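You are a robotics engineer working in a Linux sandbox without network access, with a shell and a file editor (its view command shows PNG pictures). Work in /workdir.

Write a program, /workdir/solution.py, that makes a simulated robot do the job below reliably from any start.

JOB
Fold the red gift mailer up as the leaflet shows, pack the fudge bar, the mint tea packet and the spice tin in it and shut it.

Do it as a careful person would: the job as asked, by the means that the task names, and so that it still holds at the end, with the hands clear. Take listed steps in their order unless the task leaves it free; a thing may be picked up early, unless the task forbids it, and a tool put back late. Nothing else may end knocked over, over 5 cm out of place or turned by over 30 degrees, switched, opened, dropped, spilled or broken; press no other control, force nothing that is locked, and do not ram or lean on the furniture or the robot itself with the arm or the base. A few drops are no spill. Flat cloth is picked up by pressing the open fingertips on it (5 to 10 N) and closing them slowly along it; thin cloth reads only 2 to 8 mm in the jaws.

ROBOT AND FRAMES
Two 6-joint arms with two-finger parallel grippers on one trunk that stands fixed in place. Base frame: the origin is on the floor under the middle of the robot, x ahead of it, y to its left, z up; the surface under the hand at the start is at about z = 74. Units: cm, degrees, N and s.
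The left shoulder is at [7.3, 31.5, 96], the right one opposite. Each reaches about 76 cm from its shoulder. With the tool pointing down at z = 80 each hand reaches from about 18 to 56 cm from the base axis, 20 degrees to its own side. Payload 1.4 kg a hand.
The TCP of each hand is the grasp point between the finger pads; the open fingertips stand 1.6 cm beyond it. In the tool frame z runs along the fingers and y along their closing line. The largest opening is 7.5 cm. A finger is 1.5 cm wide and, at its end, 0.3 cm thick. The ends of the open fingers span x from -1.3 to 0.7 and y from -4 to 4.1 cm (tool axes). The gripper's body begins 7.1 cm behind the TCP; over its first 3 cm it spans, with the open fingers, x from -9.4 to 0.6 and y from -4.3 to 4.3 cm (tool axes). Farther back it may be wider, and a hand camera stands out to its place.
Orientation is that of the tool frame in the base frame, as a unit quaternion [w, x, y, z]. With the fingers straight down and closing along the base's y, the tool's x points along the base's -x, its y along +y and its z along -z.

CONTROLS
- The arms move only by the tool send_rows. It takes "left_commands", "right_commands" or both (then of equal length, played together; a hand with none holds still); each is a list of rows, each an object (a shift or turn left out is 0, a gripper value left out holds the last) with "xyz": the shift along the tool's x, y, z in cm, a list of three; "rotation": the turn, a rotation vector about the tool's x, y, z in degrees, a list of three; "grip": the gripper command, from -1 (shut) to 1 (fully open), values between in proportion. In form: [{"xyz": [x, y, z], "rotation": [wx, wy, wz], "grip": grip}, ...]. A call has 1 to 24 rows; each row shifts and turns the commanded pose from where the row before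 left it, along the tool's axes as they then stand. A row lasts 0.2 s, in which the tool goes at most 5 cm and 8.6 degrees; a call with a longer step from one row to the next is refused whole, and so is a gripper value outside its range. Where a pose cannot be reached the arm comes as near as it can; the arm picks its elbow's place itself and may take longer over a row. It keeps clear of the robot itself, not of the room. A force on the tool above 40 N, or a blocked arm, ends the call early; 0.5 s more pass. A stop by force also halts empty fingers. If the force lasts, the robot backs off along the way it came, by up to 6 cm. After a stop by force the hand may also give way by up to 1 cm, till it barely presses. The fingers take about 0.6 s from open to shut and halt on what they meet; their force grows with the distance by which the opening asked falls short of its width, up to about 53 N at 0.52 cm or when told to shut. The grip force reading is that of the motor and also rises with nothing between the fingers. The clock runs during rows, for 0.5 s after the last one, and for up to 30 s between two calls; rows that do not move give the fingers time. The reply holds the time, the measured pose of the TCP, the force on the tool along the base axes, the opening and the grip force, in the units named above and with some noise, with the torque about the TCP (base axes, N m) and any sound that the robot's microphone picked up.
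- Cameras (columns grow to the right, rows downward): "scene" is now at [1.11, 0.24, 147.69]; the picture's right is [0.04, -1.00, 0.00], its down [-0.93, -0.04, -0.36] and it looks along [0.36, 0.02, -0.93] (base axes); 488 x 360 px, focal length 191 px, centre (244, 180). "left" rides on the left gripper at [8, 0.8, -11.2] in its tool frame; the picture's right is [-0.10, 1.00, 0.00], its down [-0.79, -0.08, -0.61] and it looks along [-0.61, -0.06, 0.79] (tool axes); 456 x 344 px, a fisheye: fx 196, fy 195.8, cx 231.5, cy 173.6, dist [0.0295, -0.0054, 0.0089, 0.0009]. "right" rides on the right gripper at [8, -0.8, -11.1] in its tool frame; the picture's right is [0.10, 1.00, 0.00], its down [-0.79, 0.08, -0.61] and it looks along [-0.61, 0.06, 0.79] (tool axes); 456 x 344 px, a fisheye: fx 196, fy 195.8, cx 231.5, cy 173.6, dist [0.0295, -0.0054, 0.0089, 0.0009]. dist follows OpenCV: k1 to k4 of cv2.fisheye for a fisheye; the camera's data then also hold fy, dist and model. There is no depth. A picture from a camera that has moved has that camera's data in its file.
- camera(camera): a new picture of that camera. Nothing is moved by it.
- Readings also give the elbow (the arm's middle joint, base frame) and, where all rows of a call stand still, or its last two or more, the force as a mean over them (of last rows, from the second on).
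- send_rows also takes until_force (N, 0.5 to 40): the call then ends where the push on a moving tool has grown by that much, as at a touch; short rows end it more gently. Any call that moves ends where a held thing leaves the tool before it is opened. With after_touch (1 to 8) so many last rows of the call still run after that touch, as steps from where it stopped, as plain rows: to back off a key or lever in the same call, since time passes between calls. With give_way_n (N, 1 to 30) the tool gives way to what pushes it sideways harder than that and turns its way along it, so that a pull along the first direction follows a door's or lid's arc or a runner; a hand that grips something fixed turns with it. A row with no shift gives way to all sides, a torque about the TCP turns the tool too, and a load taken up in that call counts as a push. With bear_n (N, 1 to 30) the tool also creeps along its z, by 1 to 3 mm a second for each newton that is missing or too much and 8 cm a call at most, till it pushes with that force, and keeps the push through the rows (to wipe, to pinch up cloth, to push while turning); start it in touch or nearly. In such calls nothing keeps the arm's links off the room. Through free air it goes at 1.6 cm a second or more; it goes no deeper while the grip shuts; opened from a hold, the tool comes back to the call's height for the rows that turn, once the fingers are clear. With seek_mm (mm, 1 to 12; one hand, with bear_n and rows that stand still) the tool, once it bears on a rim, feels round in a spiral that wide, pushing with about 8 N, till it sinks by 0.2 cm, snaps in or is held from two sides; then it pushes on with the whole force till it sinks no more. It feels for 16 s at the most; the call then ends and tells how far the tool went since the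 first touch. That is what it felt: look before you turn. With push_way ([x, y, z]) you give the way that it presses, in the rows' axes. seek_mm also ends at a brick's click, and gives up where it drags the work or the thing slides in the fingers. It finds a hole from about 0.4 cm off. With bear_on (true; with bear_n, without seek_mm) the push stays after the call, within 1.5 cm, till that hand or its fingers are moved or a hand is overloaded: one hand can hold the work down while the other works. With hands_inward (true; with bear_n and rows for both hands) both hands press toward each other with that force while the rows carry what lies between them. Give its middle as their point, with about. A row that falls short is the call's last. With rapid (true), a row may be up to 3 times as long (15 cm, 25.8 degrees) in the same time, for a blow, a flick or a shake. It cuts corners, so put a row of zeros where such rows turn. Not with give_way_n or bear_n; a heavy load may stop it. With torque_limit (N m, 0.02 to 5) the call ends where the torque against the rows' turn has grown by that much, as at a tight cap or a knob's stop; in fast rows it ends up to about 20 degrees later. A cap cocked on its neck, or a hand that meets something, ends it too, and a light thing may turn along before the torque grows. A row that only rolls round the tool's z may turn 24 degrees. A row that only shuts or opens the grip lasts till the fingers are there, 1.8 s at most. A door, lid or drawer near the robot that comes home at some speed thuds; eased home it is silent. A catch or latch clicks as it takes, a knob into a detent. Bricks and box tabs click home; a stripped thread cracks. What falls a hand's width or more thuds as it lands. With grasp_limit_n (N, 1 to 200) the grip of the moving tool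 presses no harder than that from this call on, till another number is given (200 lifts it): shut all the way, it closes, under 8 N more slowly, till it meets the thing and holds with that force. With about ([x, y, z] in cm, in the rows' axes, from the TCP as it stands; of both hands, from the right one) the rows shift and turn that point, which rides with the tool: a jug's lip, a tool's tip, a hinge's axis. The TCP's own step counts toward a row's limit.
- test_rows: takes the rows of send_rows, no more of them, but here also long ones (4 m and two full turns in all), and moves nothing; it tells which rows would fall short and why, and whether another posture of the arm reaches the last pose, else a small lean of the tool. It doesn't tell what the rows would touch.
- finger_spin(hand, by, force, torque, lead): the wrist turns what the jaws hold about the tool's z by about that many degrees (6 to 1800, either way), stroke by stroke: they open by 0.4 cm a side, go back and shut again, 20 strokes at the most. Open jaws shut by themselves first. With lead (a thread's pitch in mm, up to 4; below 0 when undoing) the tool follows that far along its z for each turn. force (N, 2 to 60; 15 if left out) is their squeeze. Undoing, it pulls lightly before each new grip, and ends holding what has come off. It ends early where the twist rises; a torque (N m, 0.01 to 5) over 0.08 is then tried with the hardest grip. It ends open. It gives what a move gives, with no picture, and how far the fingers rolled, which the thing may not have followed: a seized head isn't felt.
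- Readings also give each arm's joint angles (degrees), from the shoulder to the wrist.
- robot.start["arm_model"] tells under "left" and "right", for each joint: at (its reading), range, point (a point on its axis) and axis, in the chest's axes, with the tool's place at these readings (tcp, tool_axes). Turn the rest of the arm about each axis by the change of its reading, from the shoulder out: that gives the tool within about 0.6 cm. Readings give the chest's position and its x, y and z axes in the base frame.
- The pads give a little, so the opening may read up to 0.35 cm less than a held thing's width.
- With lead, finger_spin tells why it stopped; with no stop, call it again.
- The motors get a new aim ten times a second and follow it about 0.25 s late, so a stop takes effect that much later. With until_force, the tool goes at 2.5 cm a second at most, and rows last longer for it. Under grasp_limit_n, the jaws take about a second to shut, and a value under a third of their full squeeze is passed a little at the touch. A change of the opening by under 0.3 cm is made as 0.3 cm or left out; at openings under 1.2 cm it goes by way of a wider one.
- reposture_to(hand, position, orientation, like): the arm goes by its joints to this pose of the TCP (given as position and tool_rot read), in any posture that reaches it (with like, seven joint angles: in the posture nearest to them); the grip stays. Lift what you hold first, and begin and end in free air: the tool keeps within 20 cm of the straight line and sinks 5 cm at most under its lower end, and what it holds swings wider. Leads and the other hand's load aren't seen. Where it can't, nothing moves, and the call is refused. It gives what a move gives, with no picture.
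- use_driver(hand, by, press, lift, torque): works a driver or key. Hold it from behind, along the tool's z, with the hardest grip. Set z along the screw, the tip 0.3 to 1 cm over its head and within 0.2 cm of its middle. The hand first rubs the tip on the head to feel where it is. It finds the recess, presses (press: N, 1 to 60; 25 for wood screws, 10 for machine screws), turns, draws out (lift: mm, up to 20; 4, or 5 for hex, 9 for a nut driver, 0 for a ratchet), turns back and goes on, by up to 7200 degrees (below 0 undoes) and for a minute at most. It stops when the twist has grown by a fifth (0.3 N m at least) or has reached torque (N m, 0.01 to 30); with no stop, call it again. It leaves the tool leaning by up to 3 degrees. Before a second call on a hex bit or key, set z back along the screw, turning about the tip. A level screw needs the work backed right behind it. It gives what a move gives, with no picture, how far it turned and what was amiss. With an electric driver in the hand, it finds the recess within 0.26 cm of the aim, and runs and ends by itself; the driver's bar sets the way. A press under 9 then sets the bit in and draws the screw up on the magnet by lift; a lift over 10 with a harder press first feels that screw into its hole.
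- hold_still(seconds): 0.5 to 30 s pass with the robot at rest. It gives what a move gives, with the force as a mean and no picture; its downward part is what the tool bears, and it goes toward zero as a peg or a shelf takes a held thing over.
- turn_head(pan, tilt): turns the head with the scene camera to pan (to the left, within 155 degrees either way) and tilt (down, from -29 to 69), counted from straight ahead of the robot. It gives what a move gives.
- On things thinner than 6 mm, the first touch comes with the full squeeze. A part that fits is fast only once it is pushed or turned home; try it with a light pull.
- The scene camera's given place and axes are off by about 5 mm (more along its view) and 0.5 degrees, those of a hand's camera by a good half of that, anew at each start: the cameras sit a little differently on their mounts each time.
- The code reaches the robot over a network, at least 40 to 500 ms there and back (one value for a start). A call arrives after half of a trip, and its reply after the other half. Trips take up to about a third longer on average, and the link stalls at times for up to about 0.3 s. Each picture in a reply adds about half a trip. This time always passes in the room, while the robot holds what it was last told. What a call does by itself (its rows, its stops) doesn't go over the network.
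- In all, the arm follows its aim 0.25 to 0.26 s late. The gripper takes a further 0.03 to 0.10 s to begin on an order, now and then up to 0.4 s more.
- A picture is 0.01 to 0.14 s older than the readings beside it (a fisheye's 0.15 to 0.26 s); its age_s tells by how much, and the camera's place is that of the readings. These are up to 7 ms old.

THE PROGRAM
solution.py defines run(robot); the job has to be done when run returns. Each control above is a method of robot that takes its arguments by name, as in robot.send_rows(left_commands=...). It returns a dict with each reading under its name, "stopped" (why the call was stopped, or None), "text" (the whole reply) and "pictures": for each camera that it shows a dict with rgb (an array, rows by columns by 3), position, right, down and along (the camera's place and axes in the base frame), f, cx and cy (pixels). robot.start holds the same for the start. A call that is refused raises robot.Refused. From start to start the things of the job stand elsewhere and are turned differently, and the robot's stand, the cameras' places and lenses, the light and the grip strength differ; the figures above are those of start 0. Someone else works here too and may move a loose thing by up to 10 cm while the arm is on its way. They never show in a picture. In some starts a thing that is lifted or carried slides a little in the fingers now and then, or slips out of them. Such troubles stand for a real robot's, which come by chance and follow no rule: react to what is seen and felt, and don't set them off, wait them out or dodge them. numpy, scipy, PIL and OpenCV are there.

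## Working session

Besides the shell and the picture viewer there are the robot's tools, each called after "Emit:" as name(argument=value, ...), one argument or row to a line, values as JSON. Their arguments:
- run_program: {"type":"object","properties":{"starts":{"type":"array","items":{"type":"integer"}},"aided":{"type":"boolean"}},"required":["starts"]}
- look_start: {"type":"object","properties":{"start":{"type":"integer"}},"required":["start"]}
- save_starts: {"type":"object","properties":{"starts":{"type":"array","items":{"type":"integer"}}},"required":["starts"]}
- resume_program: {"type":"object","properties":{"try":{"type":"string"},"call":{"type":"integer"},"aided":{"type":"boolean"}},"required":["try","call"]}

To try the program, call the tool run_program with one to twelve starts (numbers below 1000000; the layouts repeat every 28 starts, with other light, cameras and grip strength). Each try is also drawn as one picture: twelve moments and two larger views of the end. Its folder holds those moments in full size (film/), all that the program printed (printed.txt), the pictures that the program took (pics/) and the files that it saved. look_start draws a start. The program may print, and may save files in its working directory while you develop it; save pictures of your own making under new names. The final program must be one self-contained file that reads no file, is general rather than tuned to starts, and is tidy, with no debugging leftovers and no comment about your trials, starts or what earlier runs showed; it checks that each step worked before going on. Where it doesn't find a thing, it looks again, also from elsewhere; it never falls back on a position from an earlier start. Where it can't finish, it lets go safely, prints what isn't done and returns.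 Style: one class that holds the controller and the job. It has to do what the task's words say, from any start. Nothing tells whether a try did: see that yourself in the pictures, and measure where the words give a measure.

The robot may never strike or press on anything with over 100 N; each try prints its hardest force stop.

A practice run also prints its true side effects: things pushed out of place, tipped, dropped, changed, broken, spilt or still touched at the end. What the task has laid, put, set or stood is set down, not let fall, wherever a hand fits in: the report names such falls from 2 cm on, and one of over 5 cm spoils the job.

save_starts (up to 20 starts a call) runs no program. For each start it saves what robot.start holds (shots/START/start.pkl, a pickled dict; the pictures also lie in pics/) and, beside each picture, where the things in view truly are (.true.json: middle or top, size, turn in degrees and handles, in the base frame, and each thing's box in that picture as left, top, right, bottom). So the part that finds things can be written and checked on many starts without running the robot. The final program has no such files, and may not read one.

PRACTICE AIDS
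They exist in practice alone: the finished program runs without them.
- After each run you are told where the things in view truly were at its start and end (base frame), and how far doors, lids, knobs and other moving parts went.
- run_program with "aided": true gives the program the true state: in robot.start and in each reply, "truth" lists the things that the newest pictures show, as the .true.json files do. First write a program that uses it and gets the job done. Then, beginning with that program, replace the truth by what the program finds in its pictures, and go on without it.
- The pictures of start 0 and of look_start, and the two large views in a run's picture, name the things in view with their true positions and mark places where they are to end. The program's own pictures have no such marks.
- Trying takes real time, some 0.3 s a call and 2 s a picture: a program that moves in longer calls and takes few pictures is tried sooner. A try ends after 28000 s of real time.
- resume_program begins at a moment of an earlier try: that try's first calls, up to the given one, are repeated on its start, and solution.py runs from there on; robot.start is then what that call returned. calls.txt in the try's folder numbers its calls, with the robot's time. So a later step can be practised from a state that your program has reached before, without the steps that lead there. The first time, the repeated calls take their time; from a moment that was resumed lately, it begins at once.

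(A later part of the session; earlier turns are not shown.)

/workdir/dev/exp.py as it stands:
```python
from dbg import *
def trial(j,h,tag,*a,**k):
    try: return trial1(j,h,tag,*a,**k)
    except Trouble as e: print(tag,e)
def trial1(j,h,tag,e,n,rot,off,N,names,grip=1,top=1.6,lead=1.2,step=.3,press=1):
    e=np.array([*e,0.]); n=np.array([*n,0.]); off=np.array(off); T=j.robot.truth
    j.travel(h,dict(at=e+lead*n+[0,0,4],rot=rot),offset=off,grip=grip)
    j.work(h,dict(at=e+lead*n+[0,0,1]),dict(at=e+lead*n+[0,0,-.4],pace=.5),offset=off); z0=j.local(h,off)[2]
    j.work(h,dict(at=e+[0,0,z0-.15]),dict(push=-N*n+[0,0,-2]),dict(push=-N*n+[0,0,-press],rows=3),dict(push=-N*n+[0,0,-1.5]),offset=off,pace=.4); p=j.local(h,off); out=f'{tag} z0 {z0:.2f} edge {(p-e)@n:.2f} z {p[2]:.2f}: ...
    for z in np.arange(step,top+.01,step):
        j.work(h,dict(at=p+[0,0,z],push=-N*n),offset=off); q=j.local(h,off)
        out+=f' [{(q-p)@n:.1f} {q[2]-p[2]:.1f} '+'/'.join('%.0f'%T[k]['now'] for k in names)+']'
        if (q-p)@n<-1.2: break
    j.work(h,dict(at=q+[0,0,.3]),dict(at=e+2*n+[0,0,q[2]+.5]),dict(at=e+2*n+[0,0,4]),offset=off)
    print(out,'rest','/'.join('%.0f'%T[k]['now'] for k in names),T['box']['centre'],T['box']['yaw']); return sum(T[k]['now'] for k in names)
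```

View /workdir/v/a.png

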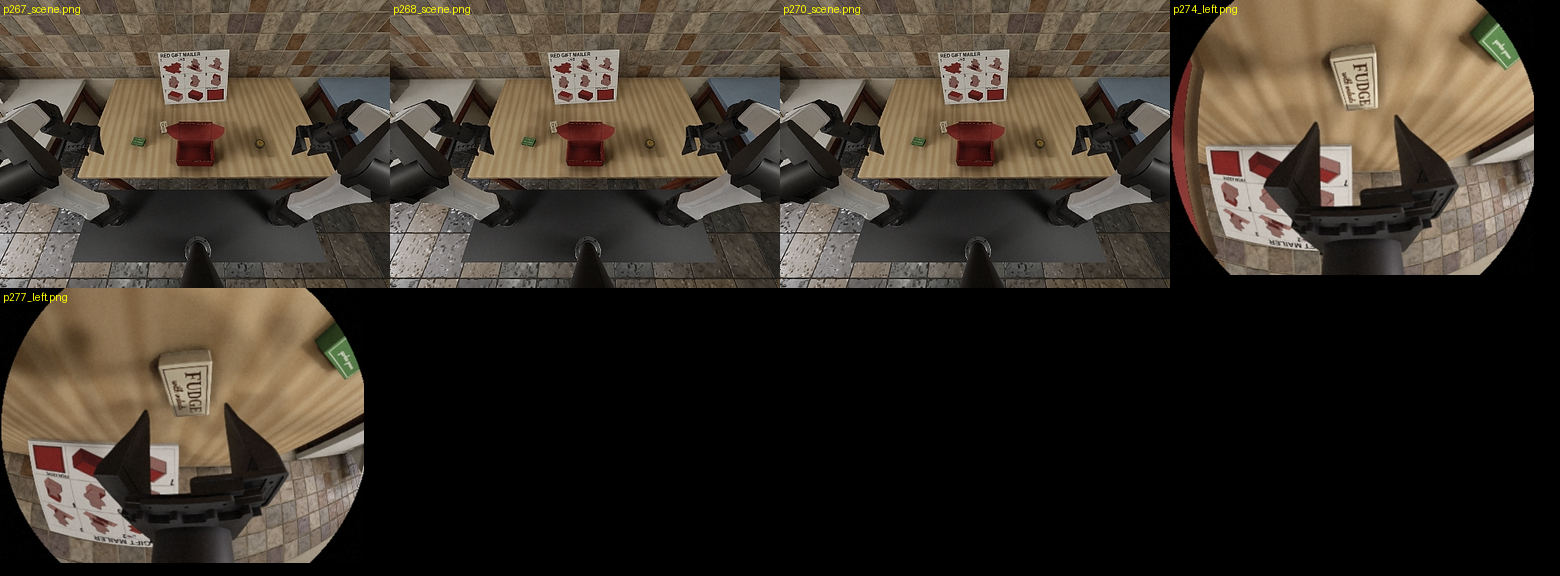

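```bash
cd /workdir; ls; wc -l src/*; cat solution.py; cat src/00_head.py src/10_arm.py
```

```text
dev
geo.py
last.sh
pics
res.sh
runs
shots
solution.py
src
start0
v
  176 src/00_head.py
  189 src/10_arm.py
  310 src/20_see.py
   75 src/25_table.py
   80 src/30_start.py
  117 src/35_push.py
  263 src/40_fold.py
  164 src/50_pack.py
   91 src/60_shut.py
 1465 total
import sys; sys.path.insert(0,'/workdir/dev')
from exp import *
def job(j):
    j.work('left',dict(at=(24,-2,18))); j.park('left'); j.leave_front('right'); j.park('right'); j.look(); j.survey(j.shoot('scene')); j.mark('p0')
    for n,x,l in (('fudge bar',-2.8,.3),('mint tea packet',2.9,.3),('spice tin',0,2.1)):
        j.pack(n,x,l); j.items(); j.look(); j.mark('p'+n[0])
def run(robot): main(robot,job)
"""Folds the red gift mailer, packs the three treats in it and shuts it.

Lengths are in cm, forces in N and angles in degrees (joints in radians). The mailer's frame has its
origin under the middle of the base, x to the right and y toward the lid. Moves are written for the
right hand and mirrored for the left one.
"""
import re

import cv2
import numpy as np
from scipy.ndimage import gaussian_filter1d, map_coordinates
from scipy.spatial.transform import Rotation

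HANDS = ('left', 'right')
SIDE = {'left': -1, 'right': 1}
OTHER = {'left': 'right', 'right': 'left'}
TABLE = 74.0
CARD = 0.3
UP = np.array([0., 0., 1.])

# Half the length and width of each treat, and their common height.
TREATS = {'fudge bar': (4.25, 2.1), 'mint tea packet': (3.5, 2.4), 'spice tin': (2.7, 2.7)}
THICK = 1.8

# The six moving joints: servo stiffness (N cm / rad), friction band, sag, backlash and give under load.
JOINTS = [0, 1, 3, 4, 5, 6]
STIFFNESS = np.array([8000, 8000, 8000, 1050, 1050, 1050.])
FRICTION = np.radians([0.32, 0.46, 0.36, 0.45, 0.62, 0.5])
LOAD_FRICTION = 0.13
SAG = np.radians([0, -0.1, -0.25, 0.1, 0, 0])
BACKLASH = np.radians([0.16, 0.06, 0.03, 0.04, 0.08, 0.05])
GIVE = np.radians([0.05, 0.04, 0.08, 0.5, 0.5, 0.5]) / 100
CHEST = np.array([0, 0, 92]), np.array([15, 40, 8])
TIP = np.array([-0.05, 0, 1.6])
NOSE = np.array([0.4, 0, 1.5])
NEAR_PAD = np.array([0.2, 3.75, 1.55])
FAR_PAD = np.array([0.6, -3.75, 1.55])
WEDGE = np.array([0.4, 1.9, 1.5])

# Panels: name -> (parent, a point of the crease, its axis, outline on the flat blank).
def _mirrored(points):
    return [(-x, y) for x, y in reversed(points)]


def _whole(half):
    return half + _mirrored(half)


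PANELS = {
    'base': (None, None, None, _whole([(9.33, -5.65), (9.33, 5.65)])),
    'front': ('base', (0, -5.65), (-1, 0), _whole([(.4, -12.03), (.87, -12.45), (1, -12.95), (9, -12.95), (9, -5.65)])),
    'back': ('base', (0, 5.65), (1, 0), _whole([(9, 5.65), (9, 12.95)])),
    'lid': ('back', (0, 12.95), (1, 0), _whole([(8.19, 12.95), (8.19, 23.91)])),
    'flap': ('lid', (0, 23.91), (1, 0), _whole([(7.48, 23.91), (7.48, 28.4), (7.27, 29.3), (6.8, 29.95), (6.15, 30.42),
                                               (5.3, 30.58)])),
}
_EAR = [(9, 5.85), (13.7, 5.85), (14.05, 6.2), (14.05, 11.08), (11.6, 12.52), (9, 12.7)]
for _hand, _s in SIDE.items():
    for _name, _parent, _x, _outline in (
            ('front ear', 'front', 9, [(x, -y) for x, y in reversed(_EAR)]),
            ('back ear', 'back', 9, _EAR),
            ('wing', 'lid', 8.19, [(8.19, 13.15), (10, 13.63), (11.75, 14.88), (13.3, 16.55), (14.34, 17.95),
                                   (14.34, 21.18), (8.19, 23.38)]),
            ('outer', 'base', 9.33, [(9.33, -5.76), (16.63, -5.76), (16.63, 5.76), (9.33, 5.76)]),
            ('top', _hand + ' outer', 16.63, [(16.63, -5.35), (17.31, -5.33), (17.31, 5.33), (16.63, 5.35)]),
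            ('inner', _hand + ' top', 17.31, [(17.31, -5.33), (24.2, -5.05), (24.2, 5.05), (17.31, 5.33)])):
        PANELS[f'{_hand} {_name}'] = (_parent, (_s * _x, 0), (0, -_s), _outline if _s > 0 else _mirrored(_outline))
NAMES = list(PANELS)

# Places where a finger can push the flat blank's right half, with the way into the card; and how the blank slides.
PUSH_PLACES = ([((24.2, y), 180) for y in (-2.7, 0, 2.7)] + [((x, 5.2), -90) for x in (17, 21.5)]
               + [((x, -5.2), 90) for x in (17, 21.5)] + [((x, -12.95), 90) for x in (3, 7.5)]
               + [((14.05, -8.6), 180), ((14.05, 8.6), 180), ((14.34, 19.5), 180), ((11.5, 22.2), -110),
                  ((7.48, 26.5), 180), ((2.5, 30.58), -90)])
SLIDE_CENTRE = 6.2j
SLIDE_RADIUS = 15.

# Edges of an open finger that its own camera sees against the table (tool frame, the finger at +y).
FINGER_EDGES = [[(0.7, 4.01, 1.2), (0.7, 4.4, -1.0)], [(0.7, 4.76, -2.0), (0.7, 5.89, -4.7)],
                [(-0.2, 3.75, 1.56), (-0.7, 3.75, 1.31)], [(-1.37, 3.75, 0.6), (-3.17, 3.75, -2.2)]]

# Layout of the estimate: mailer pose, crease angles, and the errors of the arms and the cameras.
POSE = slice(0, 6)
CREASE = {name: 5 + i for i, name in enumerate(NAMES) if i}
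OFFSET = {'left': slice(22, 28), 'right': slice(28, 34)}
MOUNT = {'left': slice(34, 40), 'right': slice(40, 46), 'scene': slice(46, 52)}
LENS = {'left': 52, 'right': 53, 'scene': 54}
SIZE = 55


class Trouble(Exception):
    """A step can't go on as planned."""


def unit(v):
    v = np.asarray(v, float)
    return v / (np.linalg.norm(v, axis=-1, keepdims=True) + 1e-12)


def cross(a, b):
    return np.stack([a[..., 1] * b[..., 2] - a[..., 2] * b[..., 1], a[..., 2] * b[..., 0] - a[..., 0] * b[..., 2],
                     a[..., 0] * b[..., 1] - a[..., 1] * b[..., 0]], -1)


def turn(v):
    """Rotation matrix of a rotation vector in radians."""
    return cv2.Rodrigues(np.asarray(v, float))[0]


def turn_of(matrix):
    return Rotation.from_matrix(matrix).as_rotvec()


def about(axis, degrees):
    return turn(np.radians(degrees) * np.asarray(axis, float))


def heading(degrees):
    return np.array([np.cos(np.radians(degrees)), np.sin(np.radians(degrees)), 0.])


def aim(camera, out=0., back=0.):
    """Fingers down with the camera toward an azimuth, then the wrist leaned toward +x (out) and +y (back)."""
    x = heading(camera)
    return about((-1, 0, 0), back) @ about((0, 1, 0), out) @ np.column_stack([x, cross(-UP, x), -UP])


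def leaning(camera, lean):
    """Fingers down with the camera toward an azimuth, and the wrist leaned that way too."""
    return about(heading(camera + 90), lean) @ aim(camera)


def bent(panel, point, **angles):
    """Place and axes of a point of the flat blank's right half, with creases folded by some degrees."""
    name = panel if panel in PANELS else 'right ' + panel.replace('_', ' ')
    point, axes = np.asarray(point, float), np.eye(3)
    while name != 'base':
        parent, pivot, axis, _ = PANELS[name]
        rot = about([*axis, 0], angles.get(name.replace('right ', '').replace(' ', '_'), 0))
        pivot = np.array([*pivot, CARD / 2])
        point, axes, name = pivot + rot @ (point - pivot), rot @ axes, parent
    return point, axes


def sample(image, pixels):
    return map_coordinates(image, [pixels[..., 1], pixels[..., 0]], order=1, mode='nearest')


class MailerJob:
    def __init__(self, robot):
        self.robot = robot
        self.reading = robot.start
        chest = np.array(robot.start['chest position'], float)
        self.arms = {}
        for hand in HANDS:
            model = robot.start['arm_model'][hand]
            self.arms[hand] = dict(
                at=np.radians(model['at'])[JOINTS], limits=np.radians(model['range'])[JOINTS],
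                points=np.array(model['point'])[JOINTS] + chest, axes=unit(np.array(model['axis'])[JOINTS]),
                tcp=np.array(model['tcp']) + chest, tool=Rotation.from_matrix(np.array(model['tool_axes']).T).as_matrix())
        self.x = np.zeros(SIZE)
        spread = np.zeros(SIZE)
        spread[:22] = 1e-3
        for hand in HANDS:
            spread[OFFSET[hand]] = np.radians([.6, .5, .5, 2, 2, 2])
            spread[MOUNT[hand]] = [.3] * 3 + [.007] * 3
        spread[MOUNT['scene']] = [.6] * 3 + [.01] * 3
        spread[list(LENS.values())] = .005
        self.cov = np.diag(spread ** 2)
        self.drift = {hand: np.zeros(6) for hand in HANDS}
        self.last_way = {hand: np.zeros(6) for hand in HANDS}
        self.commanded, self.goal, self.force, self.pinned, self.treats = {}, {}, {}, {}, {}
        for hand in HANDS:
            self.settle(hand)
        self.build_model()

    # ---------------------------------------------------------------- arms

    def chain(self, hand, q):
        """Tool position and axes, and the joints' points and axes, at joint angles q."""
        arm = self.arms[hand]
        rot, shift, points, axes = np.eye(3), np.zeros(3), np.empty((6, 3)), np.empty((6, 3))
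        for i in range(6):
            points[i], axes[i] = rot @ arm['points'][i] + shift, rot @ arm['axes'][i]
            rot = rot @ turn(arm['axes'][i] * (q[i] - arm['at'][i]))
            shift = points[i] - rot @ arm['points'][i]
        return rot @ arm['tcp'] + shift, rot @ arm['tool'], points, axes

    def solve(self, hand, position, rot, q):
        """Joint angles near q for a tool pose, and how far they miss it."""
        limits = self.arms[hand]['limits']
        for _ in range(40):
            p, r, points, axes = self.chain(hand, q)
            miss = np.r_[position - p, 20 * turn_of(rot @ r.T)]
            if np.abs(miss).max() < 3e-3:
                break
            jac = np.hstack([cross(axes, p - points), 20 * axes])
            step = np.linalg.solve(jac @ jac.T + .5 * np.eye(6), jac @ miss)
            q = np.clip(q + step * min(1, .4 / np.abs(step).max()), limits[:, 0] + .01, limits[:, 1] - .01)
        return q, np.abs(miss).max()

    def read_pose(self, hand):
        w, x, y, z = self.reading[hand + '_tool_rot']
        return np.array(self.reading[hand + '_position'], float), Rotation.from_quat([x, y, z, w]).as_matrix()

    def read_joints(self, hand):
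        return self.solve(hand, *self.read_pose(hand), np.radians(self.reading[hand + '_joint angles'])[JOINTS])[0]

    def weight(self, hand, q):
        """The torque of the arm's own weight on its joints."""
        p, rot, points, axes = self.chain(hand, q)
        masses = [(points[1:3].mean(0), 14, 1), (points[2:4].mean(0), 10, 2), (points[3:5].mean(0), 4, 3),
                  (p + rot @ [-3, 0, -12], 10, 5)]
        return sum((np.arange(6) <= last) * cross(axes, at - points)[:, 2] * -weight for at, weight, last in masses)

    def bend(self, hand, q):
        """What backlash and the arm's own weight add to the joint angles that the motors read."""
        return GIVE * (self.weight(hand, q) - [0, 780, 440, 37, 0, 0]) - BACKLASH * self.last_way[hand]

    def joint_error(self, hand, q):
        return self.x[OFFSET[hand]] + self.drift[hand] + self.bend(hand, q)

    def joints(self, hand):
        q = self.read_joints(hand)
        return q + self.joint_error(hand, q)

    def point(self, hand, offset=TIP):
        """Where a point of the tool truly is."""
        p, rot = self.chain(hand, self.joints(hand))[:2]
        return p + rot @ offset

    def settle(self, hand):
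        """Takes the place where the hand is as the start of its next move."""
        self.commanded[hand] = self.read_pose(hand)
        self.goal[hand] = self.joints(hand)
        self.force[hand] = np.zeros(3)

    def route(self, hand, stops, offset=TIP, pace=2.5, grip=None):
        """Rows (joints, grip, force, offset) that lead a tool point straight through stops in the base frame.

        A stop may give: at (the point's place), rot, grip, push (force on the surroundings), pace (cm a row), rows,
        and pad (a new offset on a finger pad, which the jaws then open or close to).
        """
        q, force, rows = self.goal[hand], self.force[hand], []
        p, rot = self.chain(hand, q)[:2]
        p = p + rot @ offset
        for stop in stops:
            p1, rot1, offset1 = np.asarray(stop.get('at', p), float), stop.get('rot', rot), stop.get('pad', offset)
            force1, swing = np.asarray(stop.get('push', (0, 0, 0)), float), turn_of(rot.T @ rot1)
            length = max(np.linalg.norm(p1 - p) / stop.get('pace', pace), np.degrees(np.linalg.norm(swing)) / 5,
                         abs(offset1[1] - offset[1]) / .3)
            count = max(stop.get('rows', 1), int(np.ceil(length + np.linalg.norm(force1 - force) / 5 - .05)))
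            for t in np.arange(1, count + 1) / count:
                r, point = rot @ turn(swing * t), offset + (offset1 - offset) * t
                q, miss = self.solve(hand, p + (p1 - p) * t - r @ point, r, q)
                if miss > .5:
                    raise Trouble(f'the {hand} hand cannot reach {np.round(p1).tolist()}')
                jaws = min(abs(point[1]) / 1.875 - 1, 1) if 'pad' in stop else stop.get('grip', grip)
                rows.append((q, jaws, force + (force1 - force) * t, point))
            p, rot, force, offset = p1, rot1, force1, offset1
        return rows

    def command(self, hand, q, force, offset):
        """The pose to ask for, so that the arm stands at q and exerts a force despite its errors and softness."""
        self.last_way[hand] = np.clip(self.last_way[hand] + (q - self.goal[hand]) / np.radians(.15), -1, 1)
        self.goal[hand], self.force[hand] = q, force
        p, rot, points, axes = self.chain(hand, q)
        torque = cross(axes, p + rot @ offset - points) @ force
        friction = FRICTION + LOAD_FRICTION * np.abs(self.weight(hand, q) - torque) / STIFFNESS
        q = q - self.joint_error(hand, q) + SAG + friction * self.last_way[hand] + torque * (1 / STIFFNESS + GIVE)
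        limits = self.arms[hand]['limits']
        return self.chain(hand, np.clip(q, limits[:, 0] + .01, limits[:, 1] - .01))[:2]

    def play(self, routes, **options):
        """Runs routes of one or both hands in step."""
        targets = []
        for i in range(max(len(rows) for rows in routes.values())):
            rows = {hand: rows[min(i, len(rows) - 1)] for hand, rows in routes.items()}
            targets.append({hand: (*self.command(hand, q, force, offset), grip) for hand, (q, grip, force, offset) in rows.items()})
        self.send(targets, **options)

    def send(self, targets, carrying=False, **options):
        """Commands poses and grips in turn. Card that slips from between the fingers doesn't end the move."""
        while targets:
            commands, reached = {hand + '_commands': [] for hand in targets[0]}, [0]
            while len(reached) <= 24 and reached[-1] < len(targets):
                target = targets[reached[-1]]
                steps = {hand: (self.commanded[hand][1].T @ (p - self.commanded[hand][0]), turn_of(self.commanded[hand][1].T @ rot))
                         for hand, (p, rot, _) in target.items()}
                parts = 1 + int(max(max(np.linalg.norm(shift) / 4.9, np.degrees(np.linalg.norm(swing)) / 8.4)
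                                    for shift, swing in steps.values()))
                for hand, (shift, swing) in steps.items():
                    row = {'xyz': (shift / parts).tolist(), 'rotation': np.degrees(swing / parts).tolist()}
                    if target[hand][2] is not None:
                        row['grip'] = float(target[hand][2])
                    commands[hand + '_commands'].append(row)
                    p, rot = self.commanded[hand]
                    self.commanded[hand] = p + rot @ shift / parts, rot @ turn(swing / parts)
                reached.append(reached[-1] + (parts == 1))
            self.reading = self.robot.send_rows(**commands, **options)
            stopped = self.reading['stopped'] or next((f'{key}: {self.reading[key]}' for key in self.reading if 'out of reach' in key), '')
            row = re.search(r'row (\d+)', stopped)
            if 'left the tool' in stopped and not carrying:
                self.commanded.update({hand: self.read_pose(hand) for hand in targets[0]})
                targets = targets[min(reached[min(int(row[1]), len(reached) - 1) if row else -1], len(targets) - 1):]
            elif stopped:
                for hand in targets[0]:
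                    self.settle(hand)
                raise Trouble(stopped)
            else:
                targets = targets[reached[-1]:]

    def move(self, hand, *stops, offset=TIP, pace=2.5, grip=None, **options):
        """Moves one hand. If the other one pins the mailer, it takes up most of the sideways push."""
        routes, other = {hand: self.route(hand, stops, offset, pace, grip)}, OTHER[hand]
        if other in self.pinned:
            press, point = self.pinned[other]
            routes[other] = [(self.goal[other], None, press - np.clip(.7 * row[2], -4, 4) * [1, 1, 0], point)
                             for row in routes[hand]]
        self.play(routes, **options)

    def set_grip(self, hand, grip, **options):
        self.send([{hand: (*self.commanded[hand], grip)}], **options)

    def posture(self, hand, at, rot, offset=TIP):
        """Joint angles for a tool pose with the elbow up, or None."""
        p = np.asarray(at, float) - rot @ offset
        wrist = p + rot @ [-4.4, 0, -17] - self.arms[hand]['points'][0]
        for roll in (0, 1.3, -1.3):
            q, miss = self.solve(hand, p, rot, np.array([np.arctan2(wrist[1], wrist[0]), .5, 1.4, .9, 1.57, roll]))
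            if miss < .05 and q[2] > .55:
                return q
        return None

    def can_reach(self, hand, at, rot):
        """Whether the fingertips get to a place with room in the joints and clear of the robot's chest."""
        q = self.posture(hand, at, rot, NOSE)
        if q is None or np.abs(self.arms[hand]['limits'] - q[:, None]).min() < .06:
            return False
        p, rot, points, _ = self.chain(hand, q)
        parts = (p + np.vstack(self.hand_hulls(7.5)) @ rot.T, 2.5), (points[3:], 6.5)
        return all(np.linalg.norm(np.maximum(np.abs(part - CHEST[0]) - CHEST[1], 0), axis=1).min() > gap for part, gap in parts)

    def swing(self, hand, goals, grip=None):
        """Rows that take the arm by its joints through postures, in free air."""
        q, rows = self.goal[hand], []
        for goal in goals:
            poses = [self.chain(hand, q + (goal - q) * t)[:2] for t in np.linspace(0, 1, 6)]
            length = max(max(np.linalg.norm(b[0] - a[0]) / 3.8, np.degrees(np.linalg.norm(turn_of(a[1].T @ b[1]))) / 7)
                         for a, b in zip(poses, poses[1:]))
            count = int(5 * length) + 1
            rows += [(q + (goal - q) * t, grip, np.zeros(3), TIP) for t in np.arange(1, count + 1) / count]
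            q = goal
        return rows

    def hand_hulls(self, width):
        """Corner points of the convex parts of a hand in its tool frame."""
        w = width / 2
        finger = np.array([(.8, 0, 1.6), (-.9, 0, 1.6), (.8, .35, 1.6), (-.9, .35, 1.6), (1, .9, -1.3), (-3.4, .9, -1.3),
                           (1.2, 2.4, -5), (1.2, 2.4, -7.2), (1.2, 0, -7.2), (-9.4, 0, -7.2), (-9.4, 2.4, -7.2)]) + [0, w, 0]
        blocks = [((-9.4, 1.2), (-4.3, 4.3), (-10.1, -6.4)), ((-7.6, -1.2), (-3.2, 3.2), (-22, -10)),
                  ((-1.2, 10.3), (-2.4, 2.4), (-15, -10.5))]
        return [finger, finger * [1, -1, 1]] + [np.array([(x, y, z) for x in xs for y in ys for z in zs], float)
                                                for xs, ys, zs in blocks]
```

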